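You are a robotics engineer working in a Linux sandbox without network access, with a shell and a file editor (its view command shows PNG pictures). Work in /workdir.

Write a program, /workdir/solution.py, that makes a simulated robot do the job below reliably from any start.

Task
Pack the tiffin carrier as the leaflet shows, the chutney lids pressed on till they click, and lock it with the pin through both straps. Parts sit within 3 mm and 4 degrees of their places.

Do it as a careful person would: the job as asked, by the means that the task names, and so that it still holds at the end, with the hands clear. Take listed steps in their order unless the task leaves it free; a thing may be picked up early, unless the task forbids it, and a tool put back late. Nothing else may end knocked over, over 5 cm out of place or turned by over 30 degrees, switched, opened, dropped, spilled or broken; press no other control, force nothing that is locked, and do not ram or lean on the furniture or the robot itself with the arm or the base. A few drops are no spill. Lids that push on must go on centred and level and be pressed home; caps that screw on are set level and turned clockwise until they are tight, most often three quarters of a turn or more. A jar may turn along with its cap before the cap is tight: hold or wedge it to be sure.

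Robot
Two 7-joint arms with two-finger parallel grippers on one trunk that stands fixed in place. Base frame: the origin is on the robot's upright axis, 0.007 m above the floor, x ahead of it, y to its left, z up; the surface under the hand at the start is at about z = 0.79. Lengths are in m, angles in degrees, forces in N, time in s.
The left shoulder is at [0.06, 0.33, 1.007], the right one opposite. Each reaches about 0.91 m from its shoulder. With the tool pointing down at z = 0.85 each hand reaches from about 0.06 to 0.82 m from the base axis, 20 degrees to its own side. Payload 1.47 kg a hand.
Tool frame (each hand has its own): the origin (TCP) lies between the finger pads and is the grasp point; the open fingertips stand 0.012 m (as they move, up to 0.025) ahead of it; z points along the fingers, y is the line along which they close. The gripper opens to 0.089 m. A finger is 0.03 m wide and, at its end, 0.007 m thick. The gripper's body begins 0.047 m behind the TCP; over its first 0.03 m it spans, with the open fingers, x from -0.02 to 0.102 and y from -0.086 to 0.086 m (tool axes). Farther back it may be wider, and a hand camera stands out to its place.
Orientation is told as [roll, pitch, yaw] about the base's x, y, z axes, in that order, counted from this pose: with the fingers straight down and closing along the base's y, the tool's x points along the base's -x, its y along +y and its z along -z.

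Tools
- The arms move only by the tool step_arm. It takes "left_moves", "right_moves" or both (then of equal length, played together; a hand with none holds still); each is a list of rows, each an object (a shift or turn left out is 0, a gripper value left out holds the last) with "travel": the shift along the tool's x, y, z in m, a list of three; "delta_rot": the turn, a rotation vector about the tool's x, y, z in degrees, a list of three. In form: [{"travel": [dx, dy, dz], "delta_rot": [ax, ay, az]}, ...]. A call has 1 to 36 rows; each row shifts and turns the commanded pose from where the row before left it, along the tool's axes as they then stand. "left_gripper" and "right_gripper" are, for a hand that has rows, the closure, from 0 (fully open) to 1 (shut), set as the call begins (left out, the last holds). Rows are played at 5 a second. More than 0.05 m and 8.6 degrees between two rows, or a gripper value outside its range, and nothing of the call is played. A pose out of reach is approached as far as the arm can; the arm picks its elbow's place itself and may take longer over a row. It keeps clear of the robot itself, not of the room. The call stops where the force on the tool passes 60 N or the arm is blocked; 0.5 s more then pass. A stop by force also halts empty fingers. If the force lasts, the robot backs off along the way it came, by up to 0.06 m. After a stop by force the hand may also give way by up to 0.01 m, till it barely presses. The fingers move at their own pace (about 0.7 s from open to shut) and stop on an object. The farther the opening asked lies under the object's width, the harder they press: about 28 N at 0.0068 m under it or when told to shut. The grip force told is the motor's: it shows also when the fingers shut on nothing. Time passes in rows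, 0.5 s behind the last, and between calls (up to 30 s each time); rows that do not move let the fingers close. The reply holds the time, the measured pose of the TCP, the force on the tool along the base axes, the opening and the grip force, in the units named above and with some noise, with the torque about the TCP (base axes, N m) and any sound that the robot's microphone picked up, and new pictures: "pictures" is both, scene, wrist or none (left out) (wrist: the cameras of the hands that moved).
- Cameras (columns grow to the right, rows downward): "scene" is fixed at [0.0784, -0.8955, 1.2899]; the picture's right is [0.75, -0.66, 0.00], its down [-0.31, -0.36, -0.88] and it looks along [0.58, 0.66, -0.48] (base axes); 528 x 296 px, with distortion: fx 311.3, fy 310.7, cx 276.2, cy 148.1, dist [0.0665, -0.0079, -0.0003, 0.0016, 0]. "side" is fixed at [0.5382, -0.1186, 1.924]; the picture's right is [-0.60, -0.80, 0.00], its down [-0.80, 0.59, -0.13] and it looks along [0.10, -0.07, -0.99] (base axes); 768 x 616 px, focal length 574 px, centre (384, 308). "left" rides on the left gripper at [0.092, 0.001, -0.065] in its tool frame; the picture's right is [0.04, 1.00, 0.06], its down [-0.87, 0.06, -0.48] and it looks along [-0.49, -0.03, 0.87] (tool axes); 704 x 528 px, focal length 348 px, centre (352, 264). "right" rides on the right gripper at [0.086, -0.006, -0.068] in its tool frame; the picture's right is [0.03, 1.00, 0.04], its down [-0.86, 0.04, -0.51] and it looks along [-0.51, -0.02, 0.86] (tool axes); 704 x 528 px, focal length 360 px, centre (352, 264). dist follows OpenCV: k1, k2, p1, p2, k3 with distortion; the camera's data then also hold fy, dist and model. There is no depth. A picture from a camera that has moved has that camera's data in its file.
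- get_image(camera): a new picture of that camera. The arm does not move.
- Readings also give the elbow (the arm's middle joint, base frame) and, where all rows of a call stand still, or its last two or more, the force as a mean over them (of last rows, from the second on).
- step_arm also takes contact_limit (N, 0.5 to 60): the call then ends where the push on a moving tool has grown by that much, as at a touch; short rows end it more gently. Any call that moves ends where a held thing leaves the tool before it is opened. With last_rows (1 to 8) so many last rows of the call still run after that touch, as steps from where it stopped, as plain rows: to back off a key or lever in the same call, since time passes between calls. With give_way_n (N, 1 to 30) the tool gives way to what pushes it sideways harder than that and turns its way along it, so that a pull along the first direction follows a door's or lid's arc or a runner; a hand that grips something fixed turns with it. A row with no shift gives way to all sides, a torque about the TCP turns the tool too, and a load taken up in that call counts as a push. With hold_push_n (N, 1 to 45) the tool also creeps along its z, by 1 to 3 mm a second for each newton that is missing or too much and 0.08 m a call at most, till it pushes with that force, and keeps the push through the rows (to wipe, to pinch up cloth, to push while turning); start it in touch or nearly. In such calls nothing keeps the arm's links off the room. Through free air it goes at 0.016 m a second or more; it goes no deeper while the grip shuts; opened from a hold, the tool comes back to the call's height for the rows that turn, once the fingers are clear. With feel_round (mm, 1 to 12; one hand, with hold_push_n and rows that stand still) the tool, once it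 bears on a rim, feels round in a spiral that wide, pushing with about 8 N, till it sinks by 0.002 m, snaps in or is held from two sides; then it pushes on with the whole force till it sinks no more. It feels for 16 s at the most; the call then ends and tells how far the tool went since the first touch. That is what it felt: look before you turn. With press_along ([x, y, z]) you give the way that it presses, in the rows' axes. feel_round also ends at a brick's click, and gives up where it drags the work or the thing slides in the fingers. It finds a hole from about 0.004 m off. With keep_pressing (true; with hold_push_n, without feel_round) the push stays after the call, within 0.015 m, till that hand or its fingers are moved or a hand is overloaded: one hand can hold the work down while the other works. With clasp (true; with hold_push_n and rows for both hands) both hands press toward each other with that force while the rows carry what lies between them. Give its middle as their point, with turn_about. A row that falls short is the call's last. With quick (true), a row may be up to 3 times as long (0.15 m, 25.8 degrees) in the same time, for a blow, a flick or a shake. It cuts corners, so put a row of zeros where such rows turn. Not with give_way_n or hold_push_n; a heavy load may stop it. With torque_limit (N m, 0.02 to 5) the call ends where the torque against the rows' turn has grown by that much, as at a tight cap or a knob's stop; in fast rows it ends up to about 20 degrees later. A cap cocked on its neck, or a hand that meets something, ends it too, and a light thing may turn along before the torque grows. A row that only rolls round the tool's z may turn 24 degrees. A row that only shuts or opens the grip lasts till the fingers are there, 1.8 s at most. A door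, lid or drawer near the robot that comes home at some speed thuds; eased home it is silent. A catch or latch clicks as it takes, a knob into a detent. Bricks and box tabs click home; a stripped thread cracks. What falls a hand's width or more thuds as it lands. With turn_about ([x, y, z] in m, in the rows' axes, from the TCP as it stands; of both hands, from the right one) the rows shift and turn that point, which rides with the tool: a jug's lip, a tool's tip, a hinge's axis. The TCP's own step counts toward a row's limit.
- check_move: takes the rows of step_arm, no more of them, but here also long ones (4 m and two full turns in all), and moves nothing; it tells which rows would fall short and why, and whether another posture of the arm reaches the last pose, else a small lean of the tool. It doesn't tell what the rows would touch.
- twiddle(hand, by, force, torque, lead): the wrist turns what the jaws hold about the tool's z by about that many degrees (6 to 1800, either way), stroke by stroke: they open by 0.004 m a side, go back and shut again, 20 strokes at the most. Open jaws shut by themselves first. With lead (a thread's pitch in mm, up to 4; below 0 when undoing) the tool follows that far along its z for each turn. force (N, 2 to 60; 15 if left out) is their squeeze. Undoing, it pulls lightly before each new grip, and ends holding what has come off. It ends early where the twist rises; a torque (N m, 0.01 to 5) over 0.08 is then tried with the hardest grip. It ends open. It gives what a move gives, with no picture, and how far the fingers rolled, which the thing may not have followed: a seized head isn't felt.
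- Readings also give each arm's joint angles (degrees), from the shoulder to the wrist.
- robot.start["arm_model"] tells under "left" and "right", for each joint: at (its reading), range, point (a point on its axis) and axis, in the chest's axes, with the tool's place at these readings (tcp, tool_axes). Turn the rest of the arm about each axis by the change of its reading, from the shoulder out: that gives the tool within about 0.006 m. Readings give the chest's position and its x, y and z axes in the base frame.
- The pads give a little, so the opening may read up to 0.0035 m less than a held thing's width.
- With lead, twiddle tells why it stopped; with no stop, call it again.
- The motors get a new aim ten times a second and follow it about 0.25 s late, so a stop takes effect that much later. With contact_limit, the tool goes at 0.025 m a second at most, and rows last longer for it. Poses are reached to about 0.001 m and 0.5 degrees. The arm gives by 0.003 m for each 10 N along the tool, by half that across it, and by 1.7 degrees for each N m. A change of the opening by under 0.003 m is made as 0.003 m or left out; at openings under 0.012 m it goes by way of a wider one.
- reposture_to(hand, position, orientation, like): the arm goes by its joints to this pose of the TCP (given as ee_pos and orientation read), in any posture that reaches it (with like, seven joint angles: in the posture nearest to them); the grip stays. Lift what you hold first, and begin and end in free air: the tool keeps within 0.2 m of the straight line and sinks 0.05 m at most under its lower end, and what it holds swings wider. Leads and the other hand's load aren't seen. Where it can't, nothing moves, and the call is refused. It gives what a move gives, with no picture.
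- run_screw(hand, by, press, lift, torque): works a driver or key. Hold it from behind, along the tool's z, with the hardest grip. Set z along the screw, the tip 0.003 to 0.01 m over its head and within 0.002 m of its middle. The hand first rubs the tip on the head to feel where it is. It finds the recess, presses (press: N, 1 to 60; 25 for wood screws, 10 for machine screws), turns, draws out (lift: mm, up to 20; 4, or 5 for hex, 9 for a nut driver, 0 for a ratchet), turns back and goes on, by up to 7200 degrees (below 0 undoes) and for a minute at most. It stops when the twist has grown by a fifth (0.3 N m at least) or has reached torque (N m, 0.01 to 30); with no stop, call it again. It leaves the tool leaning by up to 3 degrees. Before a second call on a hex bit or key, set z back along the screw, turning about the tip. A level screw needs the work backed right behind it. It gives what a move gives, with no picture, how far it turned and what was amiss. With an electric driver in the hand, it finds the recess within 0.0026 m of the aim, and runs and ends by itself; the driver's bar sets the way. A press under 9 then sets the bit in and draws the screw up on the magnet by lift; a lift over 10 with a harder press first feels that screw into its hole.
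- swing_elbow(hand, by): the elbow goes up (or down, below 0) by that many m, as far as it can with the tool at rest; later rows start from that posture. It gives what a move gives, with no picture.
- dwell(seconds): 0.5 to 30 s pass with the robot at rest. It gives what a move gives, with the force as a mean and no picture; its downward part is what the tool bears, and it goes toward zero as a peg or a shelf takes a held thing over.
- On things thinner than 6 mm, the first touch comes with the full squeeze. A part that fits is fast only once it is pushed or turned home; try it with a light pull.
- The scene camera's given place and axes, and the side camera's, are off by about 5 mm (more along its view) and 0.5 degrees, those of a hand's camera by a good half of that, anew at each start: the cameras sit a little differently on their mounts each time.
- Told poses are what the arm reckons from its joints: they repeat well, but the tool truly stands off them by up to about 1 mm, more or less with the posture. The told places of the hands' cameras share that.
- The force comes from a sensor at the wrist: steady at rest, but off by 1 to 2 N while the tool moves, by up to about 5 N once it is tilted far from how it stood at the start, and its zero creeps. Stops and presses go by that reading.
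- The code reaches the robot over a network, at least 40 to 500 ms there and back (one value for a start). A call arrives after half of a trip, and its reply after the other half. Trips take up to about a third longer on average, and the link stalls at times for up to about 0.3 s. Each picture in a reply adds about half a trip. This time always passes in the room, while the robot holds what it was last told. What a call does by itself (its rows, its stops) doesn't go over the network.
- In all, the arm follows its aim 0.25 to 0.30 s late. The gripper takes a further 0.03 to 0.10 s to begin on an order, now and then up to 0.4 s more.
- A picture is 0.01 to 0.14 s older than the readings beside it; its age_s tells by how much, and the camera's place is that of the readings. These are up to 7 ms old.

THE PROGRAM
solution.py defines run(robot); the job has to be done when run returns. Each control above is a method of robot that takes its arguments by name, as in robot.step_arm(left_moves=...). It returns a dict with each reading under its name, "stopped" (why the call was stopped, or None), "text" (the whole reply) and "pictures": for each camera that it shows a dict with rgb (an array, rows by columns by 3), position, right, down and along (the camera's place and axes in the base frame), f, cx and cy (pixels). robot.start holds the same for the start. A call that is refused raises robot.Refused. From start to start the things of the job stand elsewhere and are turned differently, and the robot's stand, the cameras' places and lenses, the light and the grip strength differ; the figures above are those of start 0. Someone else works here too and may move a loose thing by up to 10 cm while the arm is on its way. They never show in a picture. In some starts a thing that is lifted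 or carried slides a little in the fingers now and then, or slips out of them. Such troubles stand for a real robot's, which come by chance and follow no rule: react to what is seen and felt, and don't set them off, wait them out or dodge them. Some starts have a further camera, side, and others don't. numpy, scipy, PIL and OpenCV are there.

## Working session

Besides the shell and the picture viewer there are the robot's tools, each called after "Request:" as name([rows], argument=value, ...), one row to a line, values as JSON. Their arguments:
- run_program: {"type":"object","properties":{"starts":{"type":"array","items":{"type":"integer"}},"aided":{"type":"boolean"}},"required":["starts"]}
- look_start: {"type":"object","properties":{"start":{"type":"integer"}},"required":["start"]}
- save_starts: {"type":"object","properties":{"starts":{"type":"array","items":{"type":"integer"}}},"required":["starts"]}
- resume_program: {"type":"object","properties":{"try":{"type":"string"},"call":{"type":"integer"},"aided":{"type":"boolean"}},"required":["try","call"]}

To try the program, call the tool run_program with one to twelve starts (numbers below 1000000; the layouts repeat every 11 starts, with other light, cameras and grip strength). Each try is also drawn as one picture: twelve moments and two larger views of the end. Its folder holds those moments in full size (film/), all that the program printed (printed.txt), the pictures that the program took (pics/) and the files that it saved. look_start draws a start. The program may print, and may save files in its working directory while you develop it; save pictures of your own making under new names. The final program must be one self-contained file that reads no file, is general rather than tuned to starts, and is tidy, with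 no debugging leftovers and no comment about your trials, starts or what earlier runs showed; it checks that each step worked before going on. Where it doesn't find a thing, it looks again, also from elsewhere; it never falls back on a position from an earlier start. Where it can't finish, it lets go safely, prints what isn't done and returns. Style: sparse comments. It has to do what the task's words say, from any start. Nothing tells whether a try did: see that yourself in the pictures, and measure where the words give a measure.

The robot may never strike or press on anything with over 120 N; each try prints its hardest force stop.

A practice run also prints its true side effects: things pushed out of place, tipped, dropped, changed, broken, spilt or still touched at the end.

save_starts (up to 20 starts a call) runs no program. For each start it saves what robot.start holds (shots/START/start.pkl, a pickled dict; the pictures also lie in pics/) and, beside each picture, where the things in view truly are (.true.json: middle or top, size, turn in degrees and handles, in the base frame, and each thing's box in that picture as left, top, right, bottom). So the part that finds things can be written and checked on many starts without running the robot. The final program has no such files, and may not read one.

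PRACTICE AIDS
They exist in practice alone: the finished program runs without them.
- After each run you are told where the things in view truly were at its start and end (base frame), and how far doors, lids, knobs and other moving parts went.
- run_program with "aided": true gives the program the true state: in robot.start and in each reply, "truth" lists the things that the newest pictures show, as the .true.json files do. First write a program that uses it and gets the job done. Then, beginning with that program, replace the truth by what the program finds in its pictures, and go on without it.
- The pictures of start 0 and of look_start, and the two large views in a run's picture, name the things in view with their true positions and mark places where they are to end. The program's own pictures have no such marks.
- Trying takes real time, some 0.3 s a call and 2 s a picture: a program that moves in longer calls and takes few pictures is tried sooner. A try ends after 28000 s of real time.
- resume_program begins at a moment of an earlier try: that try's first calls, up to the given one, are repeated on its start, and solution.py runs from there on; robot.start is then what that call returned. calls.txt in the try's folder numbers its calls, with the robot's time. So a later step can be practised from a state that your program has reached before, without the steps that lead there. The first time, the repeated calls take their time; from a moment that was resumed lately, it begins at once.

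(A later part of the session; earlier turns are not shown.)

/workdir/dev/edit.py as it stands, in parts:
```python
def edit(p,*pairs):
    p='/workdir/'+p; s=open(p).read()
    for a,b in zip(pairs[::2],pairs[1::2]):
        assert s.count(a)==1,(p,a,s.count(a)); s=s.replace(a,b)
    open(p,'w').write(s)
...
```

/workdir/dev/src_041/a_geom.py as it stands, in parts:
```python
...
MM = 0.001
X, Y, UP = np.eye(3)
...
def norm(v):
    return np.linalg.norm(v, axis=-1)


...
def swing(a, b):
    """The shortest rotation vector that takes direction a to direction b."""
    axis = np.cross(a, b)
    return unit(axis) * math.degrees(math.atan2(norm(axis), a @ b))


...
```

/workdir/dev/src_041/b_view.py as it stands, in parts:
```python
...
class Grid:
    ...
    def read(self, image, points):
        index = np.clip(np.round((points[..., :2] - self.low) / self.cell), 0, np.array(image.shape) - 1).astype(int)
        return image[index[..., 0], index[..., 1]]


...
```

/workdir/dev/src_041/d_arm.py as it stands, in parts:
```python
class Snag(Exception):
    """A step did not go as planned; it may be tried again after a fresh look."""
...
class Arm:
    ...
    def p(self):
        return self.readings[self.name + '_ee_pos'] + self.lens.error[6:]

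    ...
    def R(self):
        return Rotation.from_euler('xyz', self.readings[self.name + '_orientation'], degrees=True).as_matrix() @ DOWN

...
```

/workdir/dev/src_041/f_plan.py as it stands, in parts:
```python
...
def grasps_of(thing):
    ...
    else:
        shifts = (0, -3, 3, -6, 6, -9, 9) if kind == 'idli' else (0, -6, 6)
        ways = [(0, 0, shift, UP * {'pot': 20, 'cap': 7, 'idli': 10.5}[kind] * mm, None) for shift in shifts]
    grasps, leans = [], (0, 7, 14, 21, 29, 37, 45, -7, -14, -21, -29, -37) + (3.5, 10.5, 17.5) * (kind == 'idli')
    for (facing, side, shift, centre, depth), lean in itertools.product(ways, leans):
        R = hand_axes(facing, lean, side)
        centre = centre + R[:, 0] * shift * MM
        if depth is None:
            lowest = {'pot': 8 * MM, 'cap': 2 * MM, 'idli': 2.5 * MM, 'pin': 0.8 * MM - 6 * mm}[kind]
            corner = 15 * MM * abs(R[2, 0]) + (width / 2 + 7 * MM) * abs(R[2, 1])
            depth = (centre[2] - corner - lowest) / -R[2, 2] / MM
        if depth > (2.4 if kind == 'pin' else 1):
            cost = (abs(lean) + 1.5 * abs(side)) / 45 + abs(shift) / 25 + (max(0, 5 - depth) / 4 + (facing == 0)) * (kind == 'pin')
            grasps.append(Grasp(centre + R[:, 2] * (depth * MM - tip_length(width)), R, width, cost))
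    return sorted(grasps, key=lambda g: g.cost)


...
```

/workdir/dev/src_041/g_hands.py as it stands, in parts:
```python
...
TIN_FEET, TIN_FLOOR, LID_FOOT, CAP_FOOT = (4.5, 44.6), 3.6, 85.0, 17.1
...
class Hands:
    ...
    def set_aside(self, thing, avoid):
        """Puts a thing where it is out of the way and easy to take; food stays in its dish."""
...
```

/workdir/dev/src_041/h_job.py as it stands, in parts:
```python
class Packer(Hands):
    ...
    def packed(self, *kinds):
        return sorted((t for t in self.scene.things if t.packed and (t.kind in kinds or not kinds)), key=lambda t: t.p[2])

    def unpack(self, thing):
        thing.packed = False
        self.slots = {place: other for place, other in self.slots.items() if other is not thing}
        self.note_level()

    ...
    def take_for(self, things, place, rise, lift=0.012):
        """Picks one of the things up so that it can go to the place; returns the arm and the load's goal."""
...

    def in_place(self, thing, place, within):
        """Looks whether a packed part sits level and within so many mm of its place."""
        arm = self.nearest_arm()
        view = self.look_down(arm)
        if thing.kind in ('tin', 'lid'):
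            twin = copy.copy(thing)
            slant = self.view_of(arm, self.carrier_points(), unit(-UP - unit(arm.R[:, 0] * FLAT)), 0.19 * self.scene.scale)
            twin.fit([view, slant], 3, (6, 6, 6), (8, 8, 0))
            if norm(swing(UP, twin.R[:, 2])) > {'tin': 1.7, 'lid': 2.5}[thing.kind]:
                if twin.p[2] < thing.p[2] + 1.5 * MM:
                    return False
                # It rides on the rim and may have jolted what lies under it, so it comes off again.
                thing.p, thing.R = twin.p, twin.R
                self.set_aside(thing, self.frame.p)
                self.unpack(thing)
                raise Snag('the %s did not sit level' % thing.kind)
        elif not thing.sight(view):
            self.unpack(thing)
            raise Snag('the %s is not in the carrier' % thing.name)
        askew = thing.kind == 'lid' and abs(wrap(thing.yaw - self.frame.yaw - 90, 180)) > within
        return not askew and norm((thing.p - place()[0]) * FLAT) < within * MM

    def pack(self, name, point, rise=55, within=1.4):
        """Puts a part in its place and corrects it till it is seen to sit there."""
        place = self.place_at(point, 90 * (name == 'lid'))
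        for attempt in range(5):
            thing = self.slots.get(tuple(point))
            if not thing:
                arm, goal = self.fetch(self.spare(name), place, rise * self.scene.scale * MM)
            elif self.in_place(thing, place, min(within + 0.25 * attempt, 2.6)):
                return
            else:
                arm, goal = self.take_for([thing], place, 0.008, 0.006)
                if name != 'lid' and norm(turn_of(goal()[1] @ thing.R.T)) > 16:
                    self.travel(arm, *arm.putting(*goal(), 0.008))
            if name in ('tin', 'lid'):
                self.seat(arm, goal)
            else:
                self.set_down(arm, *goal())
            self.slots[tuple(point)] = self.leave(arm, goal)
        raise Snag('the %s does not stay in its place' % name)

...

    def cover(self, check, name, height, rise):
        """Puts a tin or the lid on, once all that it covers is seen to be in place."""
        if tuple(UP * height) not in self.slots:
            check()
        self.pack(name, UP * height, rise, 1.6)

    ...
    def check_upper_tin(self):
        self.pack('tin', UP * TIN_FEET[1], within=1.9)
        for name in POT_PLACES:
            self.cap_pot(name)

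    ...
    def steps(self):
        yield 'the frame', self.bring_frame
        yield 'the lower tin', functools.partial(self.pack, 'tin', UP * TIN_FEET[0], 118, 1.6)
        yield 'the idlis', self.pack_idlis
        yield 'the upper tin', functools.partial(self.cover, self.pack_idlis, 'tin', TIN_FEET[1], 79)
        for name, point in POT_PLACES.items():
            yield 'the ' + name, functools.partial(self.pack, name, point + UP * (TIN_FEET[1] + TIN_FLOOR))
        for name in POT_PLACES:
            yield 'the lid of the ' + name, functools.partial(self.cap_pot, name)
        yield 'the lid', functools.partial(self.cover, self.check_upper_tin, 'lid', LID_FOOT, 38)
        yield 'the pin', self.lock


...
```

```bash
cd /workdir && cat src/g_hands.py && cat src/d_arm.py
```

```text
# Where the leaflet puts things, in mm at scale 1: x runs to the right-hand strap, y away from the reader.
TIN_FEET, TIN_FLOOR, LID_FOOT, CAP_FOOT = (4.5, 44.6), 3.6, 85.0, 17.1
IDLI_PLACES = heading(np.array([90, 210, 330])) * 28
POT_PLACES = {'red pot': Y * 26.5, 'green pot': -Y * 26.5}
# The gap behind the pin's head; how far out the pin is before the first strap, in it, before the second and in that.
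PIN_GAP, PIN_CLEAR, PIN_STAGES = 3.7, 153, (131, 22, 7)
HARDEST_PRESS = 51
MOST_SNAGS = 16
FREE_HEIGHT, MOST_WOUND = 1.14, 70
PARTS = collections.Counter({'frame': 1, 'tin': 2, 'lid': 1, 'dish': 1, 'red pot': 1, 'green pot': 1, 'cap': 2, 'pin': 1, 'idli': 3})
SMALL = 'idli', 'pot', 'cap'
# How a load may shift (mm) and turn (degrees): along the pads, across them and upward. Pots and the pin mirror too much for that.
PLAY = {'tin': ((2, 0.15, 2), (1, 0.5, 0.1)), 'frame': ((4, 1, 8), (3, 6, 2)), 'lid': ((2, 0.7, 8), (5, 5, 0.5)),
        'cap': ((0.3, 0.15, 2), (0, 0.2, 0)), 'idli': ((0.3, 0.15, 2), (0, 0.2, 0))}
SURVEY = ((0.44, 0.52, 1.22, 0, 46), (0.66, 0.38, 1.2, 0, 24), (0.62, 0.06, 1.2, -15, 27), (0.45, 0.16, 1.22, -10, 46))


class Hands:
    """Looking, picking up and putting down."""

    def __init__(self, robot):
        readings = dict(robot.start)
        self.arms = [Arm(robot, readings, name) for name in ('left', 'right')]
        self.scene = Scene()
        self.planner = Planner(self.scene)
        self.calibrated = False

    def other(self, arm):
        return self.arms[arm is self.arms[0]]

    @staticmethod
    def rest_pose(arm):
        return np.array([0.40, 0.46 * arm.side, 1.22]), hand_axes(15 * arm.side, 20)

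    def travel(self, arm, p, R, width=None):
        for _ in range(2):
            if self.scene.things:
                stopped = arm.play(self.planner.route(arm, p, R, arm.width if width is None else width), width)
            else:
                stopped = arm.go(p, R, width=width)
            if stopped:
                raise Snag('the %s arm was stopped: %s' % (arm.name, stopped))
            if norm(arm.p - p) < 0.012:
                return
        raise Snag('the %s arm does not reach' % arm.name)

    def withdraw(self, arm):
        """Takes an arm to its rest pose; from high up it can go by its joints, should one of them be at its end."""
        p, R = self.rest_pose(arm)
        try:
            if norm(arm.p - p) > 0.02:
                self.travel(arm, p, R)
        except Snag:
            if arm.p[2] < FREE_HEIGHT:
                raise
        if arm.wound > 12 or norm(arm.p - p) > 0.02:
            arm.unwind(p, R)

    def approach(self, arm, p, R, width=None):
        """Takes an empty hand to a pose, anew from its rest pose if the shoulder winds up on the way."""
        self.travel(arm, p, R, width)
        if arm.wound > MOST_WOUND:
            self.withdraw(arm)
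            self.travel(arm, p, R, width)

    def get_ready(self):
        for arm in self.arms:
            arm.play([(arm.p * FLAT + UP * max(FREE_HEIGHT, arm.p[2]), arm.R)])
        for arm in sorted(self.arms, key=lambda a: -a.side * a.p[1]):
            arm.unwind(*self.rest_pose(arm))

    def sweep(self, offset=0.0):
        """Pictures of the whole table from both hands."""
        views = []
        for arm in self.arms:
            self.withdraw(self.other(arm))
            for x, y, z, facing, lean in SURVEY:
                R = hand_axes(facing * arm.side, lean)
                self.travel(arm, arm.within_reach(np.array([x - offset, (y + offset) * arm.side, z]), R), R, 0.014)
                views.append(arm.look())
            arm.lens.learn_table(views[-len(SURVEY):])
        return views

    def learn_cameras(self, views):
        """Finds how the cameras truly sit, by looking at the rims from all sides."""
        rings = carrier_rings(views)
        self.scene.gauge(rings)
        self.scene.take_stock(views, PARTS, [])
        closer = []
        for arm in self.arms[::-1]:
            self.withdraw(self.other(arm))
            ring = min(rings, key=lambda r: norm(r.p - arm.shoulder))
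            rim = ring.world(heading(np.arange(0, 360, 15)) * 59)
            for facing, lean in ((-130, -5), (-45, 30), (50, 0), (135, 25)):
                axes = [hand_axes(bearing(ring.p - arm.shoulder) + facing, lean - less) for less in (0, 15, 30)]
                self.travel(arm, *self.planner.viewpoint(arm, rim, axes, axes[0] @ unit(UP - 0.4 * X), 0.27), OPEN)
                closer.append(arm.look())
        calibrate(views + closer, rings)
        self.scene.gauge(rings)
        for arm in self.arms:
            arm.aim = arm.p, arm.R
        self.calibrated = True

    def view_of(self, arm, points, direction=-UP, distance=0.22, beside=None):
        """Moves the arm's camera to where it sees the points, keeping off the arm `beside`, and looks."""
        toward = bearing(points.mean(0) - arm.shoulder)
        axes = [arm.R] + [hand_axes(toward + a, lean) for a in range(-150, 151, 30) for lean in (-20, 0, 15, 30, 45)]
        self.approach(arm, *self.planner.viewpoint(arm, points, axes, direction, distance, beside))
        view = arm.look()
        for box in finger_boxes(beside.width) + HAND_BOXES if beside else []:
            view.paint(view.clear, corners(box) @ beside.R.T + beside.p, 0, 4)
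        return view

    @staticmethod
    def refit(thing, view):
        """Corrects the place of a thing that should be about where it was last seen."""
        found = []
        for span in (3, 14):
            twin = copy.copy(thing)
            twin.seek([view], span)
            share = twin.fit([view], 3, twist=(0, 0, 10 * (thing.kind in BOXES)))
            if 0.15 < share < 0.5:
                # Where the table is not behind it, its outline is an edge all the same.
                twin.cue = 'any'
                share = min(twin.fit([view], 1.2, (1, 1, 0)) - 0.1, 0.5)
            found.append((share, twin))
        share, twin = max(found, key=lambda f: f[0])
        if share >= 0.5:
            thing.p, thing.R = twin.p, twin.R
        return share >= 0.5

    def resight(self, thing, view):
        if not self.refit(thing, view):
            raise Snag('the %s is not where it was' % thing.kind)

    def pick(self, thing, plan, lift=0.012):
        arm, grasp, (_, axes), _ = plan
        axes = thing.R.T @ axes
        opening = grasp.width + SPARE[thing.kind][thing.packed] * MM
        self.withdraw(self.other(arm))

        def pose(rise=0.0):
            return thing.p + thing.R @ axes @ grasp.p + UP * rise, thing.R @ axes @ grasp.R

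        rise = 0.11 if thing.kind in ('tin', 'lid') else 0.08
        p, R = pose(rise)
        self.approach(arm, arm.within_reach(p - R[:, 1] * R[2, 1] * rise, R), R, opening)
        self.resight(thing, arm.look())
        self.travel(arm, *pose(min(thing.hull[:, 2].max(), 0.035) + 0.01))
        if copy.copy(thing).fit([arm.look()], 2, (3, 3, 0)) < 0.25:
            raise Snag('the %s is not where it was' % thing.kind)
        if thing.kind == 'pin':
            self.refit(thing, arm.view)
        if arm.go(*pose(), contact_limit=3) and arm.p[2] > pose()[0][2] + 2.5 * MM:
            raise Snag('the fingers met something at the %s' % thing.kind)
        if thing.kind == 'idli':
            arm.grip(grasp.width - 3 * MM)
            if arm.squeeze < 2:
                arm.grip(grasp.width + 2 * MM)
                arm.grip(grasp.width - 4 * MM)
            held = arm.squeeze > 0.8
        else:
            arm.grip(grasp.width - 6 * MM if thing.kind == 'pot' else 0)
            held = arm.squeeze > 5 and -min(4 * MM, 0.6 * grasp.width) < arm.width - grasp.width < 3 * MM
        if not held:
            arm.grip(opening)
            raise Snag('the fingers missed the %s' % thing.kind)
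        thing.p, thing.R = thing.p + arm.R[:, 1] * (arm.R[:, 1] @ (arm.p - pose()[0])), thing.R @ axes
        arm.take(thing)
        arm.shift(UP * lift)
        return arm

    @staticmethod
    def check_load(arm):
        """Looks at how the load sits in the fingers; returns the view, with the load masked."""
        view, load = arm.look(), arm.load
        across = unit(arm.R[:, 1] * FLAT)
        about = arm.p + arm.R[:, 2] * 0.018, np.transpose([np.cross(across, UP), across, UP])
        found = [(0.4, load)]
        for k in range(4 * (load.kind in PLAY)):
            twin = copy.copy(load)
            twin.p, twin.cue = load.p - UP * 3 * k * MM, 'any'
            found.append((twin.fit([view], 3, *PLAY[load.kind], about) - 0.03 * min(k, 2), twin))
        best = max(found, key=lambda f: f[0])[1]
        if best is load and load.kind == 'cap':
            raise Snag('the cap is not to be seen between the fingertips')
        load.p, load.R = best.p, best.R
        arm.take(load)
        view.hide(load)
        return view

    @staticmethod
    def lower(arm, p, R):
        """Lets the load down to a pose till it bears; returns how far above that it stopped."""
        kind = arm.load.kind
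        limit = 4 if kind in ('tin', 'lid', 'frame') else 2.5
        p, R = arm.putting(p, R)
        near = p + UP * {'cap': 11, 'idli': 4, 'pot': 4}.get(kind, 8) * arm.load.scale * MM
        if arm.p[2] < near[2] + 2 * MM or not arm.go(near, R, contact_limit=limit):
            arm.go(near, R)
            arm.go(p - UP * (0.5 if kind == 'idli' else 7) * MM, R, step=2 * MM, contact_limit=limit)
        return arm.p[2] - p[2]

    @staticmethod
    def let_go(arm):
        load, arm.load = arm.load, None
        arm.grip(grasps_of(load)[0].width + SPARE[load.kind][1] * MM)
        arm.go(arm.within_reach(arm.p + UP * 0.045, arm.R), step=0.015)

    def set_down(self, arm, p, R):
        """Lowers the load onto a flat place; one that lands early may have slid in the fingers."""
        for _ in range(3):
            if self.lower(arm, p, R) < {'cap': 9, 'pot': 15, 'pin': 15}.get(arm.load.kind, 3) * MM:
                return
            self.check_load(arm)
            if arm.load.outline_points()[:, 2].min() - p[2] < 4 * MM:
                return
            arm.shift(UP * 8 * MM)
        raise Snag('something is under the %s' % arm.load.kind)

    def put_down(self, arm, pose):
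        thing = arm.load
        self.travel(arm, *arm.putting(*pose, 0.03))
        self.check_load(arm)
        self.set_down(arm, *pose)
        self.let_go(arm)
        thing.p, thing.R = pose

    def move(self, thing, poses):
        """Takes a thing to one of these poses, if a hand can."""
        plan = self.planner.choose(self.arms, thing, poses, 0.03)
        if plan:
            self.put_down(self.pick(thing, plan), plan[3])
        return bool(plan)

    def set_aside(self, thing, avoid):
        """Puts a thing where it is out of the way and easy to take; food stays in its dish."""
        dishes = [dish for dish in self.scene.all('dish') if dish.footprint_distance(thing.p) < 0]
        if dishes:
            poses = alike(thing.kind, dishes[0].p * FLAT + UP * thing.p[2], thing.R)
        else:
            poses = self.planner.free_poses(self.arms, thing, avoid)
        if self.move(thing, poses):
            return
        if thing.kind == 'pin':
            self.draw_pin(thing, self.planner.ways_out(self.arms[1], thing))
        else:
            self.ease_out(thing)
        raise Snag('the %s was hard to get at' % thing.kind)

    def draw_pin(self, pin, ways):
        """Draws a pin whose head cannot be got at over the table, by its shaft."""
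        plan = self.planner.pinch(self.arms, pin, ways)
        if not plan:
            raise Snag('the pin cannot be got at')
        arm, p, R, way = plan
        on_pin = pin.local(p)
        self.withdraw(self.other(arm))
        self.approach(arm, p + UP * 0.03, R, ASTRIDE)
        self.resight(pin, arm.look())
        if norm(pin.world(on_pin) - p) > 8 * MM:
            raise Snag('the pin is not where it was')
        arm.go(pin.world(on_pin), contact_limit=3)
        arm.grip(0)
        if arm.width > 2 * MM:
            arm.play([(arm.p + step, R) for step in (UP * 3 * MM, UP * 3 * MM + way, UP * MM + way)], contact_limit=6)
        arm.grip(ASTRIDE)
        arm.shift(UP * 0.03)

    def ease_out(self, thing, goals=()):
        """Draws a small thing to a goal, or else away from what hems it in, with the fingertips resting lightly on its top."""
        if thing.kind not in SMALL:
            raise Snag('the %s cannot be got at' % thing.kind)
        (_, radius, top), angles = RINGS[thing.kind][-1], np.arange(0, 360, 15)
        rim = thing.world(heading(angles) * radius + UP * top)
        ways = [(goal - thing.p) * FLAT for goal in goals] or heading(angles) * 10 * thing.scale * MM
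        way = max(ways, key=lambda w: self.scene.clearance(rim + w, [thing]).min())
        width = grasps_of(thing)[0].width - 9 * MM if thing.kind == 'pot' else 0
        p = rim.mean(0) + unit(way) * 5 * MM + UP * tip_length(width)
        options = [(min(arm.slack(p, R), self.planner.gap(p, R, width, [thing])) - abs(arm.twist(p, R)) / 40 * MM, arm, R)
                   for arm in self.arms for R in map(hand_axes, angles) if abs(arm.twist(p, R)) < 158]
        room, arm, R = max(options, key=lambda o: o[0])
        if room < -4 * MM:
            raise Snag('the %s cannot be got at' % thing.kind)
        self.withdraw(self.other(arm))
        self.approach(arm, p + UP * 8 * MM, R, width)
        if not arm.go(p - UP * 6 * MM, step=0.6 * MM, contact_limit=1.5):
            raise Snag('the %s is not where it was' % thing.kind)
        arm.shift(way, step=MM, hold_push_n=3)
        arm.shift(UP * 0.04)
        thing.p = thing.p + way

    def turn_over(self, giver, avoid):
        """Passes a cap to the other hand, fingertips to fingertips, which lays it on the table the other way up."""
        cap, taker = giver.load, self.other(giver)
        grasp, (come, leave), across = grasps_of(cap)[0], SPARE['cap'], Y * giver.side
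        axes = hand_axes(-90 * giver.side, 90) @ giver.hold[1]
        self.travel(giver, *giver.putting(X * 0.56 + UP * (self.scene.z + 0.28), turn(swing(axes[:, 2], across)) @ axes))
        R = hand_axes(0, 0, 90 * giver.side)
        pose = cap.world(UP * CAP_TOP), R @ grasp.R.T
        p = pose[0] + pose[1] @ grasp.p
        self.scene.things.remove(cap)
        self.travel(taker, p - 0.06 * across, R, grasp.width + come * MM)
        taker.go(p, contact_limit=3)
        taker.grip(0)
        if taker.width < grasp.width - 4 * MM or norm(taker.p - p) > 4 * MM:
            taker.grip(grasp.width + come * MM)
            taker.shift(-0.1 * across)
            raise Snag('the other hand missed the cap')
        giver.load, (cap.p, cap.R) = None, pose
        taker.take(cap)
        taker.origin = giver.origin
        giver.grip(grasp.width + come * MM)
        giver.shift(0.1 * across)
        self.withdraw(giver)
        place = self.planner.best_pose(taker, cap, grasp, self.planner.free_poses([taker], cap, avoid), leave, 0.03)[1]
        if not place:
            raise Snag('there is no room for the cap')
        self.put_down(taker, place)

    def free_hands(self):
        """Puts back what the hands still hold and takes them clear of the table."""
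        if not self.scene.things:
            self.get_ready()
            return
        for arm in sorted(self.arms, key=lambda a: a.holding):
            load = arm.load
            with contextlib.suppress(Snag):
                if arm.holding and not load.packed:
                    self.put_down(arm, arm.origin)
            if arm.holding:
                arm.go(arm.p * FLAT + UP * self.scene.z, contact_limit=3)
            if arm.load:
                self.let_go(arm)
            if load and load.packed:
                load.p, load.R = arm.origin
            arm.go(arm.within_reach(arm.p * FLAT + UP * max(arm.p[2], self.scene.z + 0.2), arm.R))
            self.withdraw(arm)


class Snag(Exception):
    """A step did not go as planned; it may be tried again after a fresh look."""


def facing_and_tilt(R):
    tilt = swing(-UP, R[:, 2])
    return bearing(turn(-tilt) @ R[:, 0]), tilt


class Arm:
    def __init__(self, robot, readings, name):
        self.robot, self.readings, self.name = robot, readings, name
        self.side = 1 if name == 'left' else -1
        self.shoulder = np.array(readings['chest position']) + [0.06, 0.33 * self.side, 0]
        self.lens = Lens()
        self.load, self.hold, self.gripped, self.origin = None, None, None, None
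        self.heard = ''
        self.view = None
        self.aim = self.p, self.R

    @property
    def p(self):
        return self.readings[self.name + '_ee_pos'] + self.lens.error[6:]

    @property
    def R(self):
        return Rotation.from_euler('xyz', self.readings[self.name + '_orientation'], degrees=True).as_matrix() @ DOWN

    @property
    def width(self):
        return self.readings[self.name + '_gripper_width']

    @property
    def squeeze(self):
        return self.readings[self.name + '_grasp_force']

    @property
    def force(self):
        return np.array(self.readings.get(self.name + '_mean force') or self.readings[self.name + '_wrist_force'], float)

    @property
    def moment(self):
        return np.array(self.readings[self.name + '_moment'], float)

    @property
    def holding(self):
        return bool(self.load) and self.width > 0.5 * self.gripped[0] and self.squeeze > 0.3 * self.gripped[1]

    @property
    def wound(self):
        """How far the shoulder has turned away from the plain, elbow-up posture."""
        return abs(self.readings[self.name + '_joint angles'][0] + self.side * self.azimuth(self.p, self.R))

    @property
    def clicked(self):
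        return 'snap' in self.heard or 'click' in self.heard

    def slack(self, p, R):
        """How far a pose lies inside the arm's reach."""
        wrist = p - 0.247 * R[:, 2] - self.shoulder
        along = wrist @ R[:, 2]
        return 0.649 - np.hypot(along, np.sqrt(np.maximum(norm(wrist) ** 2 - along ** 2, 0)) - 0.076)

    def azimuth(self, p, R):
        return bearing(p - 0.247 * R[:, 2] - self.shoulder)

    def twist(self, p, R):
        """The turn of the last joint from its middle; it cannot pass 180."""
        return wrap(facing_and_tilt(R)[0] - self.azimuth(p, R))

    def within_reach(self, p, R):
        for _ in range(40):
            short = 0.008 - self.slack(p, R)
            if short < 0.5 * MM:
                break
            p = p - short * heading(self.azimuth(p, R))
        return p

    def line(self, start, goal, step=0.04, angle=8.0):
        """Poses along a straight line, turning the way that the last joint allows."""
        (a, b), tilts = ([self.azimuth(*e) + self.twist(*e) for e in (start, goal)],
                         [facing_and_tilt(e[1])[1] for e in (start, goal)])
        sweep = 1.1 * abs(b - a) + norm(tilts[1] - tilts[0])
        count = max(1, math.ceil(norm(goal[0] - start[0]) / step), math.ceil(sweep / angle))
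        return [(start[0] + (goal[0] - start[0]) * f, turn(tilts[0] + (tilts[1] - tilts[0]) * f) @ hand_axes(a + (b - a) * f))
                for f in np.arange(1, count + 1) / count]

    def note(self, reply):
        self.readings.pop(self.name + '_mean force', None)
        self.readings.update(reply)
        self.heard += str(reply.get('heard') or '')
        if self.load:
            self.load.p, self.load.R = self.p + self.R @ self.hold[0], self.R @ self.hold[1]

    def take(self, thing):
        """From now on the thing rides with the tool, as it stands now."""
        if thing is not self.load:
            self.gripped, self.origin = (self.width, self.squeeze), (thing.p, thing.R)
        self.load, self.hold = thing, (self.R.T @ (thing.p - self.p), self.R.T @ thing.R)

    def putting(self, p, R, rise=0.0):
        """The tool pose that puts the load at this pose, or `rise` above it."""
        axes = R @ self.hold[1].T
        return p - axes @ self.hold[0] + UP * rise, axes

    def play(self, poses, width=None, rest=0, pressing=False, **options):
        """Moves through the poses; returns why it stopped early, or None."""
        (p, R), rows, stopped = self.aim, [], None
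        for p1, R1 in poses:
            count = max(1, math.ceil(norm(p1 - p) / 0.049), math.ceil(norm(turn_of(R.T @ R1)) / 8.5))
            shift, spin = (p1 - p) / count, turn_of(R.T @ R1) / count
            for _ in range(count):
                rows.append({'travel': (R.T @ shift).tolist(), 'delta_rot': spin.tolist()})
                p, R = p + shift, R @ turn(spin)
        rows += [{'travel': [0, 0, 0]}] * rest
        if width is not None:
            options[self.name + '_gripper'] = float(np.clip(1 - width / OPEN, 0, 1))
        while rows and not stopped:
            self.note(self.robot.step_arm(**{self.name + '_moves': rows[:36]}, **options))
            rows, stopped = rows[36:], self.readings['stopped']
        # Rows add to the pose last commanded, which the readings only hint at.
        trust = min(0.25 + 4 * norm(p - self.aim[0]), 0.8) if norm(self.p - p) < 3 * MM else 1
        trust = 1 if stopped else 0 if pressing else trust
        self.aim = p + trust * (self.p - p), turn(trust * turn_of(self.R @ R.T)) @ R
        if self.load and not self.holding:
            # The fingers may yet close on it again.
            self.note(self.robot.dwell(seconds=1.5))
            raise Snag('the %s slipped in the fingers' % self.load.kind)
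        if poses and 'left the tool' in (stopped or ''):
            gaps = [norm(p - self.p) + norm(turn_of(R @ self.R.T)) / 300 for p, R in poses]
            return self.play(poses[np.argmin(gaps):], width, rest, pressing, **options)
        return stopped

    def go(self, p, R=None, step=0.04, **options):
        return self.play(self.line(self.aim, (p, self.aim[1] if R is None else R), step), **options)

    def shift(self, by, **options):
        return self.go(self.aim[0] + by, **options)

    def grip(self, width):
        self.play([], width, rest=1)

    def look(self):
        self.play([], rest=1, pictures='wrist')
        self.view = View(self.readings['pictures'][self.name], self.lens, self.p, self.R, self.width)
        return self.view

    def chain(self, angles):
        """The tool's pose and the joints' points and axes at these joint angles."""
        model, chest = self.robot.start['arm_model'][self.name], self.robot.start['chest position']
        R, shift, points, axes = np.array(self.robot.start['chest axes'], float).T, np.array(chest, float), [], []
        for point, axis, change in zip(np.array(model['point']), unit(np.array(model['axis'])), angles - model['at']):
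            points.append(R @ point + shift)
            axes.append(R @ axis)
            R = R @ turn(axis * change)
            shift = points[-1] - R @ point
        return R @ model['tcp'] + shift, R @ np.transpose(model['tool_axes']), np.array(points), np.array(axes)

    def unwind(self, p, R):
        """Goes to a pose with the elbow up and the last joint near its middle."""
        angles = np.array([-self.side * self.azimuth(p, R), 0, 0, 90, 0, 70, 0])
        for _ in range(80):
            p1, R1, points, axes = self.chain(angles)
            J = np.vstack([np.cross(axes, p1 - points).T, 0.3 * axes.T])
            miss = np.r_[p - p1, 0.3 * np.radians(turn_of(R @ R1.T))]
            change = np.degrees(J.T @ np.linalg.solve(J @ J.T + 1e-4 * np.eye(6), miss))
            angles += change / max(1, abs(change).max() / 10)
        orientation = Rotation.from_matrix(R @ DOWN).as_euler('xyz', degrees=True)
        self.note(self.robot.reposture_to(hand=self.name, position=p.tolist(), orientation=orientation.tolist(),
                                          like=angles.tolist()))
        self.aim = self.p, self.R
```

```bash
cd /workdir && cat dev/build.sh && cat dev/edit.py && cat dev/check.py && cat /tmp/m2.py | head -60 && cat dev/hook_cock.py && ls dev runs | tail -80
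```

```text
#!/bin/sh
cd /workdir; cat src/[a-h]_*.py dev/dbg.py dev/dbg2.py > solution.py; for l in "$@"; do echo "$l" >> solution.py; done; python -m pyflakes solution.py 2>/dev/null | head; python -m py_compile solution.py
def edit(p,*pairs):
    p='/workdir/'+p; s=open(p).read()
    for a,b in zip(pairs[::2],pairs[1::2]):
        assert s.count(a)==1,(p,a,s.count(a)); s=s.replace(a,b)
    open(p,'w').write(s)
def between(p,a,b,new):
    p='/workdir/'+p; s=open(p).read(); i=s.index(a); j=s.index(b,i) if b else len(s)
    open(p,'w').write(s[:i]+new+s[j:])
# end state of aided runs, from the truth of the last pictures
exec(open('/workdir/dev/common.py').read())
def errors(T):
    by=collections.defaultdict(list)
    for u in T: by[u['name']].append(u)
    f=by['tiffin frame'][0]; s=f['size'][0]/.128; fr=Thing('frame',np.r_[f['centre'][:2],f['foot_top_z'][0]],s,f['yaw'])
    loc=lambda u: fr.local(np.array(u['centre']))
    near=lambda n:[u for u in by[n] if norm(loc(u)[:2])<60]
    tins=sorted(near('tiffin tin'),key=lambda u:u['centre'][2]); out=[]
    def e(u,pl,par=None):
        a=min(norm((loc(u)-q)[:2]) for q in pl)*s; b=a if par is None else min(norm((loc(u)-loc(par)-q)[:2]) for q in pl)*s
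        return ('%.1f'%a if par is None else '%.1f/%.1f'%(a,b))+'!'*int(max(a,b)>2.5)+('T%d!'%u['tilt'] if u['tilt']>2 else '')
    out+=['tin']+[e(u,[0*X]) for u in tins]+['idli']+[e(u,IDLI_PLACES,tins[0]) for u in near('idli')]
    pots=near('tomato chutney pot')+near('mint chutney pot')
    out+=['pot']+[e(u,[POT_PLACES['red pot' if 'tomato' in u['name'] else 'green pot']],tins[-1]) for u in pots]
    out+=['cap']+['%.1f'%h+'!'*int(h>11.3) for h in [loc(u)[2]-loc(pots[0])[2] for u in near('chutney pot lid')]]
    for u in near('tiffin lid'): out+=['lid',e(u,[0*X]),'%.0f°'%wrap(u['yaw']-f['yaw'],180),'z%.1f'%loc(u)[2]]
    for u in near('locking pin'): out+=['pin',e(u,[8.2*X]),str(((loc(u)-[8.2,0,95.8])*s).round(1))]
    return ' '.join(out)
if __name__=='__main__':
  for run in sorted(r.split('/')[-1] for a in sys.argv[1:] for r in glob.glob(f'/workdir/runs/{a}*')):
    for f in sorted(glob.glob(f'/workdir/runs/{run}/v[0-9]*.pkl'))[::-1]:
        T=pickle.load(open(f,'rb'))['truth']
        if any(u['name']=='tiffin frame' for u in T): break
    print(run[:4]+run[9:],errors(T))
import numpy as np
S=[1.30,1.00,1.02,1.20,1.10,1.01,1.00,1.06,1.23,1.10,1.13]
# frame, tins (lower, upper), idlis, pots (green, red), lid, pin; heights: frame, lower, upper, idli, pot, cap, lid, pin
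D={
401:((610,0,-90),[(610,-1),(610,-1)],[(597,-25),(597,24),(638,-1)],[(584,0),(637,0)],(611,0,-89),(610,-9,-90),(762,733,774,724,767,777,816,803)),
402:((590,0,-90),[(591,0),(589,-1)],[(577,24),(577,-24),(618,0)],[(563,0),(616,-1)],(591,0,-90),(591,-9,-90),(753,725,765,716,758,768,806,793)),
403:((571,20,-90),[(572,19),(572,20)],[(557,44),(557,-6),(601,19)],[(543,20),(600,20)],(572,20,-90),(572,11,-90),(815,785,828,776,821,831,872,858)),
404:((551,40,-90),[(550,40),(551,39)],[(534,70),(584,40),(534,12)],[(518,40),(582,39)],(551,40,-90),(551,29,-90),(864,829,878,818,870,883,929,914)),
405:((580,-60,-90),[(579,-60),(579,-60)],[(565,-86),(564,-34),(610,-60)],[(549,-60),(608,-60)],(579,-60,-91),(579,-68,-90),(774,743,787,733,780,791,833,818)),
406:((597,-4,-96),[(598,-4),(597,-5)],[(580,-29),(584,24),(630,-7)],[(567,-1),(626,-7)],(597,-4,-96),(596,-13,-95),(753,721,767,711,759,771,814,799)),
407:((591,1,-89),[(591,2),(591,0)],[(572,32),(626,1),(573,-30)],[(556,0),(625,1)],(590,0,-90),(590,-11,-90),(861,825,877,813,868,881,931,914)),
408:((613,1,-89),[(612,0),(613,1)],[(600,-23),(599,24),(640,1)],[(587,1),(641,1)],(613,1,-89),(614,-8,-89),(763,735,775,726,768,778,816,803)),
409:((600,0,-90),[(599,-1),(601,0)],[(586,25),(587,-25),(627,-1)],[(573,0),(628,0)],(600,0,-90),(601,-9,-90),(752,724,764,715,758,768,807,794)),
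410:((591,1,-89),[(590,0),(591,1)],[(574,30),(625,2),(575,-28)],[(559,0),(623,2)],(591,1,-89),(590,-8,-89),(847,813,861,802,853,865,911,896)),
411:((592,1,-89),[(592,1),(591,1)],[(576,-26),(576,27),(622,2)],[(563,1),(620,2)],(591,1,-89),(593,-8,-89),(769,738,782,728,775,786,828,813)),
412:((611,0,-90),[(610,-1),(610,-1)],[(597,-24),(597,22),(637,-1)],[(584,-1),(637,0)],(610,-1,-90),(611,-9,-90),(762,733,774,724,767,777,816,803)),
}
nom=np.array([4.5+22.25,44.6+22.25,8.1+9.85,48.2+12,48.2+17.1+5.35,85+23,95.8])-55.25
for k,(f,tins,idl,pots,lid,pin,z) in D.items():
    s=S[k%11];c=np.array(f[:2],float);a=np.radians(f[2]);R=np.array([[np.cos(a),-np.sin(a)],[np.sin(a),np.cos(a)]])
    P=lambda x,y:c+R@np.array([x,y])*s
    ip=[P(28*np.cos(t),28*np.sin(t)) for t in np.radians([90,210,330])]
    d=lambda p,q:float(round(np.linalg.norm(np.array(p[:2])-q),1))
    e=[d(t,c) for t in tins]+[min(d(i,q) for q in ip) for i in idl]+[d(pots[0],P(0,-26.5)),d(pots[1],P(0,26.5)),d(lid,c),d(pin,P(8.2,0))]
    print(k,e,'max',max(e),'yaw',lid[2]-f[2],pin[2]-f[2],'dz',(np.array(z[1:])-z[0]-nom*s).round(1))
def HOOK(job):
    t = job.spare('tin')[0]; t.p, t.R, t.packed = job.frame.world(UP * TIN_FEET[1]), job.frame.R, True
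    job.slots[tuple(UP * TIN_FEET[1])] = t; job.note_level()
030_start109
030_start110
030_start111
031_start103
032_start103
033_start103
034_start82
035_start201
035_start202
035_start203
035_start204
035_start205
035_start206
035_start207
035_start208
035_start209
035_start210
035_start211
036_start203
036_start204
036_start205
036_start206
036_start207
036_start210
037_start301
037_start302
037_start303
037_start304
037_start305
037_start306
037_start307
037_start308
037_start309
037_start310
037_start311
037_start312
038_start10
038_start13
038_start2
038_start4
038_start6
038_start7
039_start24
039_start26
039_start29
039_start312
039_start32
039_start35
040_start32
041_start401
041_start402
041_start403
041_start404
041_start405
041_start406
041_start407
041_start408
041_start409
041_start410
041_start411
041_start412
042_start501
042_start502
042_start503
042_start504
042_start505
042_start506
042_start507
042_start508
042_start509
042_start510
042_start511
043_start507
043_start508
043_start510
044_start508
045_start510
046_start508
047_start510
048_start508
```

```bash
cd /workdir && cat > /tmp/e1.py <<'EOF'
exec(open('/workdir/dev/edit.py').read())
edit('src/h_job.py',
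'''    def in_place(self, thing, place, within):
''','''    def take_off(self, thing):
        """A tin or lid that sits badly may have jolted what lies under it, so it comes off again."""
        self.set_aside(thing, self.frame.p)
        self.unpack(thing)
        raise Snag('the %s did not sit well' % thing.kind)

    def in_place(self, thing, place, within):
''',
'''            if norm(swing(UP, twin.R[:, 2])) > {'tin': 1.7, 'lid': 2.5}[thing.kind]:
                if twin.p[2] < thing.p[2] + 1.5 * MM:
                    return False
                # It rides on the rim and may have jolted what lies under it, so it comes off again.
                thing.p, thing.R = twin.p, twin.R
                self.set_aside(thing, self.frame.p)
                self.unpack(thing)
                raise Snag('the %s did not sit level' % thing.kind)
''','''            tilt = norm(swing(UP, twin.R[:, 2]))
            if tilt > {'tin': 1.7, 'lid': 2.5}[thing.kind] and twin.p[2] > thing.p[2] + 1.5 * MM:
                thing.p, thing.R = twin.p, twin.R
                self.take_off(thing)
            if tilt > 2.4:
                return False
''',
'''                return
            else:
                arm, goal = self.take_for([thing], place, 0.008, 0.006)
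''','''                return
            elif name == 'tin' and self.packed('idli') and thing is self.packed()[-1]:
                self.take_off(thing)
            else:
                arm, goal = self.take_for([thing], place, 0.008, 0.006)
''',
'''    def cover(self, check, name, height, rise):''','''    def cover(self, check, name, height, rise, within):''',
'''        self.pack(name, UP * height, rise, 1.6)''','''        self.pack(name, UP * height, rise, within)''',
'''        self.pack('tin', UP * TIN_FEET[1], within=1.9)''','''        self.pack('tin', UP * TIN_FEET[1], within=2.5)''',
''''tin', TIN_FEET[1], 79)''',''''tin', TIN_FEET[1], 79, 2.1)''',
''''lid', LID_FOOT, 38)''',''''lid', LID_FOOT, 38, 1.6)''')
edit('src/f_plan.py', "'idli': 2.5 * MM, 'pin'", "'idli': 1.5 * MM, 'pin'")
EOF
python /tmp/e1.py && diff -r src dev/src_041; cat dev/dbg.py dev/dbg2.py | head -150
```

```text
diff -r src/f_plan.py dev/src_041/f_plan.py
31c31
<             lowest = {'pot': 8 * MM, 'cap': 2 * MM, 'idli': 1.5 * MM, 'pin': 0.8 * MM - 6 * mm}[kind]
---
>             lowest = {'pot': 8 * MM, 'cap': 2 * MM, 'idli': 2.5 * MM, 'pin': 0.8 * MM - 6 * mm}[kind]
diff -r src/h_job.py dev/src_041/h_job.py
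203,208d202
<     def take_off(self, thing):
<         """A tin or lid that sits badly may have jolted what lies under it, so it comes off again."""
<         self.set_aside(thing, self.frame.p)
<         self.unpack(thing)
<         raise Snag('the %s did not sit well' % thing.kind)
< 
217,218c211,214
<             tilt = norm(swing(UP, twin.R[:, 2]))
<             if tilt > {'tin': 1.7, 'lid': 2.5}[thing.kind] and twin.p[2] > thing.p[2] + 1.5 * MM:
---
>             if norm(swing(UP, twin.R[:, 2])) > {'tin': 1.7, 'lid': 2.5}[thing.kind]:
>                 if twin.p[2] < thing.p[2] + 1.5 * MM:
>                     return False
>                 # It rides on the rim and may have jolted what lies under it, so it comes off again.
220,222c216,218
<                 self.take_off(thing)
<             if tilt > 2.4:
<                 return False
---
>                 self.set_aside(thing, self.frame.p)
>                 self.unpack(thing)
>                 raise Snag('the %s did not sit level' % thing.kind)
238,239d233
<             elif name == 'tin' and self.packed('idli') and thing is self.packed()[-1]:
<                 self.take_off(thing)
257c251
<     def cover(self, check, name, height, rise, within):
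---
>     def cover(self, check, name, height, rise):
261c255
<         self.pack(name, UP * height, rise, within)
---
>         self.pack(name, UP * height, rise, 1.6)
336c330
<         self.pack('tin', UP * TIN_FEET[1], within=2.5)
---
>         self.pack('tin', UP * TIN_FEET[1], within=1.9)
429c423
<         yield 'the upper tin', functools.partial(self.cover, self.pack_idlis, 'tin', TIN_FEET[1], 79, 2.1)
---
>         yield 'the upper tin', functools.partial(self.cover, self.pack_idlis, 'tin', TIN_FEET[1], 79)
434c428
<         yield 'the lid', functools.partial(self.cover, self.check_upper_tin, 'lid', LID_FOOT, 38, 1.6)
---
>         yield 'the lid', functools.partial(self.cover, self.check_upper_tin, 'lid', LID_FOOT, 38)


import pickle as _pk, time as _time
_log = open('log.txt', 'w'); _n = [0, 0]
np.set_printoptions(precision=4, suppress=True, linewidth=200)
def LOG(*a): print(*a, file=_log, flush=True)
_look, _play, _note = Arm.look, Arm.play, Arm.note
def _dlook(self):
    v = _look(self); d = dict(self.readings['pictures'][self.name])
    v.truth = self.readings.get('truth'); v.name = 'v%03d' % _n[0]; _n[0] += 1
    d.update(truth=v.truth, hand=self.name, p=self.p, R=self.R, w=self.width, err=self.lens.error.copy(), lens=dict(vars(self.lens)))
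    d['rgb'] = cv2.imencode('.png', d['rgb'])[1]
    _pk.dump(d, open(v.name + '.pkl', 'wb')); LOG('  [%d] look' % _n[1], v.name, self.name)
    return v
def _dnote(self, reply):
    _n[1] += 1; _note(self, reply)
    odd = {k: v for k, v in reply.items() if not k.startswith(('left_', 'right_', 'chest', 'stopped')) and 'joints allow' not in k and 'so far' not in k and k not in ('text', 't', 'truth', 'pictures', 'heard')}
    if odd: LOG('  ODD', odd, reply[self.name + '_joint angles'])
def _dplay(self, poses, width=None, rest=0, *a, **o):
    h0 = self.heard; r = 'RAISED'
    try:
        r = _play(self, poses, width, rest, *a, **o); return r
    finally:
        e = 'err %s %.1f' % (((self.p - poses[-1][0]) * 1e3).round(1), norm(turn_of(self.R @ poses[-1][1].T))) if poses else ''
        if 'pictures' not in o or r: LOG('  [%d] t%.0f %s n%d' % (_n[1], self.readings['t'], self.name[0], len(poses)), self.p, e, 'F', self.force.round(1), 'M', self.moment, 'w %.1f/%.1f' % (self.width * 1e3, self.squeeze), 'q7 ' + ','.join('%.0f' % q for q in self.readings[self.name + '_joint angles']), o.get('contact_limit', ''), 'TOUCH' if 'changed by as much' in (r or '') else (r or '')[:90], self.heard[len(h0):])
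        if poses and not r and norm(self.p - poses[-1][0]) > .012 and not o.get('pressing'): LOG('  SHORT', self.readings['text'][:300].replace('\n', ' | '), self.readings[self.name + '_joint angles'])
Arm.look, Arm.play, Arm.note = _dlook, _dplay, _dnote
_unw = Arm.unwind
def _dunw(self, p, R):
    q = self.readings[self.name + '_joint angles']; _unw(self, p, R); LOG('  [%d] UNWIND' % _n[1], self.name, round(q[0]))
Arm.unwind = _dunw


_N = dict(tin='tiffin tin', lid='tiffin lid', frame='tiffin frame', cap='chutney pot lid', idli='idli', pin='locking pin', red='tomato chutney pot', green='mint chutney pot', dish='steel idli dish')
_H = dict(tin=22.25, lid=23, frame=55.25, cap=5.35, idli=9.85, pot=12, dish=9.6)
def _vs(t, v):
    if not getattr(v, 'truth', None) or t.kind == 'ring': return ''
    c = t.world([-72.5, 0, 0] if t.kind == 'pin' else [0, 0, _H[t.kind]])
    T = [u for u in v.truth if u['name'] == _N.get(t.kind) or (t.kind == 'pot' and u['name'].endswith('pot'))]
    if not T: return 'no truth'
    u = min(T, key=lambda u: norm(np.array(u['centre']) - c))
    return 'TRUTH d %s tilt %.1f/%s' % (((c - u['centre']) * 1e3).round(1), norm(swing(UP, t.R[:, 2])), u['tilt'])
_fit = Thing.fit; _mute = []
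def _dfit(self, views, *a, **k):
    p, R = self.p, self.R; r = _fit(self, views, *a, **k)
    if _mute: _mute.append(round(r, 2)); return r
    if len(views) < 3 and not _mute: LOG('    fit', self.kind, self.cue, '%.2f' % r, 'moved', ((self.p - p) * 1e3).round(1), turn_of(self.R @ R.T).round(1), _vs(self, views[-1]), views[-1].name)
    _pk.dump(([v.name for v in views], dict(vars(self)), p, R, a, k), _fits); _fits.flush()
    return r
Thing.fit = _dfit; _fits = open('fits.pkl', 'wb')
def _show(x):
    if isinstance(x, Thing): return x.kind
    if isinstance(x, Arm): return x.name
    if isinstance(x, Grasp): return 'tilt%.0f' % norm(facing_and_tilt(x.R)[1])
    if isinstance(x, (tuple, list)): return '(' + ' '.join(map(_show, x[:3])) + ')'
    if isinstance(x, np.ndarray): return str(x.round(4)) if x.ndim == 1 else ''
    if isinstance(x, float): return '%.4f' % x
    return str(x) if isinstance(x, (str, int, np.bool_, Exception)) else ''
def _trace(cls, name):
    f = getattr(cls, name)
    def g(self, *a, **k):
        LOG('>', name, '[%d]' % _n[1], *map(_show, a))
        try: r = f(self, *a, **k)
        except Snag as e:
            LOG('< SNAG', name, e); raise
        if _show(r): LOG('<', name, _show(r))
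        return r
    setattr(cls, name, g)
for _c in (Hands, Packer):
    for _k, _f in list(vars(_c).items()):
        if callable(_f) and not isinstance(_f, staticmethod) and _k not in ('__init__', 'other', 'approach', 'travel', 'withdraw', 'packed', 'loose', 'top', 'carrier_points', 'place_at', 'refit', 'view_of', 'check_load', 'locate_carrier', 'steps', 'spare', 'resight', 'missing', 'pin_place', 'pin_out', 'look_down', 'unpack', 'leave', 'sweep', 'set_down', 'shift_carrier', 'nearest_arm', 'take_for', 'move'): _trace(_c, _k)
def _static(cls, name):
    f = getattr(cls, name)
    def g(*a, **k):
        r = f(*a, **k); LOG('<', name, _show(r)); return r
    setattr(cls, name, staticmethod(g))
_static(Hands, 'lower')
_ld = Packer.look_down
def _dld(self, *a):
    _mute.append(0)
    try: v = _ld(self, *a)
    finally: sh = _mute[1:]; _mute.clear()
    T = [u for u in v.truth or [] if u['name'] == 'tiffin frame']
    LOG('    down', v.name, sh[:-13], 'play', ((self.top().p - self.frame.p) * 1e3)[:2].round(1), 'top', _vs(self.top(), v)[6:], 'frame %.2f' % self.frame.contrast([v])[0], _vs(self.frame, v)[6:-11], 'yaw %.1f' % self.frame.yaw, T[0]['yaw'] if T else '', 'eye', self.frame.local(v.eye).round())
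    return v
Packer.look_down = _dld
_si = Thing.sight
def _dsi(self, v):
    p = self.p; _mute.append(0)
    try: r = _si(self, v)
    finally: sh = _mute[1:]; _mute.clear()
    LOG('    sight', self.kind, r, sh, 'moved', ((self.p - p) * 1e3).round(1), _vs(self, v), v.name)
    return r
Thing.sight = _dsi
_cl = Hands.check_load
def _dcl(arm):
    t = arm.load; p, R = t.p, t.R; _mute.append(0)
    try: v = _cl(arm)
    finally: sh = _mute[1:]; _mute.clear()
    LOG('    load', t.kind, sh, 'moved(tool)', ((t.p - p) @ arm.R * 1e3).round(1), (turn_of(t.R @ R.T) @ arm.R).round(1), _vs(t, v), v.name)
    _pk.dump(([v.name], dict(vars(t)), p, R, (0,) * 4, {}), _fits); _fits.flush()
    return v
Hands.check_load = staticmethod(_dcl)
def SAVE(job, done):
    _pk.dump((dict(vars(job.scene), things=[vars(t) for t in job.scene.things], grid=None), [vars(a.lens) for a in job.arms], (done, {k: job.scene.things.index(t) if t in job.scene.things else vars(t) for k, t in job.slots.items()})), open('state%d.pkl' % _n[1], 'wb')); LOG('STATE', _n[1], done)
_steps = Packer.steps
RESUME = None; SKIP_LOOK = True; HOOK = lambda job: 0
def _dsteps(self):
    skip = 0
    if RESUME:
        d, lenses, (skip, slots) = _pk.load(open(RESUME, 'rb')); th = d.pop('things'); d.pop('grid'); vars(self.scene).update(d)
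        for t in th:
            T = Thing(t['kind'], t['p'], t['scale']); vars(T).update(t); self.scene.things.append(T)
        for k, t in slots.items():
            self.slots[k] = self.scene.things[t] if isinstance(t, int) else Thing(t['kind'], t['p'], t['scale'], cue=t['cue'])
        for a, l in zip(self.arms, lenses): vars(a.lens).update(l); a.aim = a.p, a.R; a.look()
        self.closed = {t.name for t in self.slots.values() if t not in self.scene.things}; self.calibrated = True; self.frame = (self.packed('frame') or [None])[0]
        HOOK(self)
        for name in ('free_hands', 'look_round') * SKIP_LOOK:
            setattr(self, name, lambda *a, name=name: delattr(self, name))
    def wrapped(k, name, f):
        def g():
            if k >= STOP_AT: return
            SAVE(self, k); LOG('=====', name); f()
        return g
    return [(name, wrapped(k, name, f)) for k, (name, f) in enumerate(_steps(self))][skip:]
Packer.steps = _dsteps; STOP_AT = 99; MOST_SNAGS = 4
_run = run
def run(robot):
    import traceback
    try: _run(robot)
    except Exception: LOG(traceback.format_exc()); print(traceback.format_exc()[-300:])
```

```bash
cd /workdir && sh dev/build.sh "MOST_SNAGS = 10" && df -h /workdir | tail -1 && du -sh runs
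```

```text
/dev/vda        252G   26G   56G  32% /
25G	runs
```

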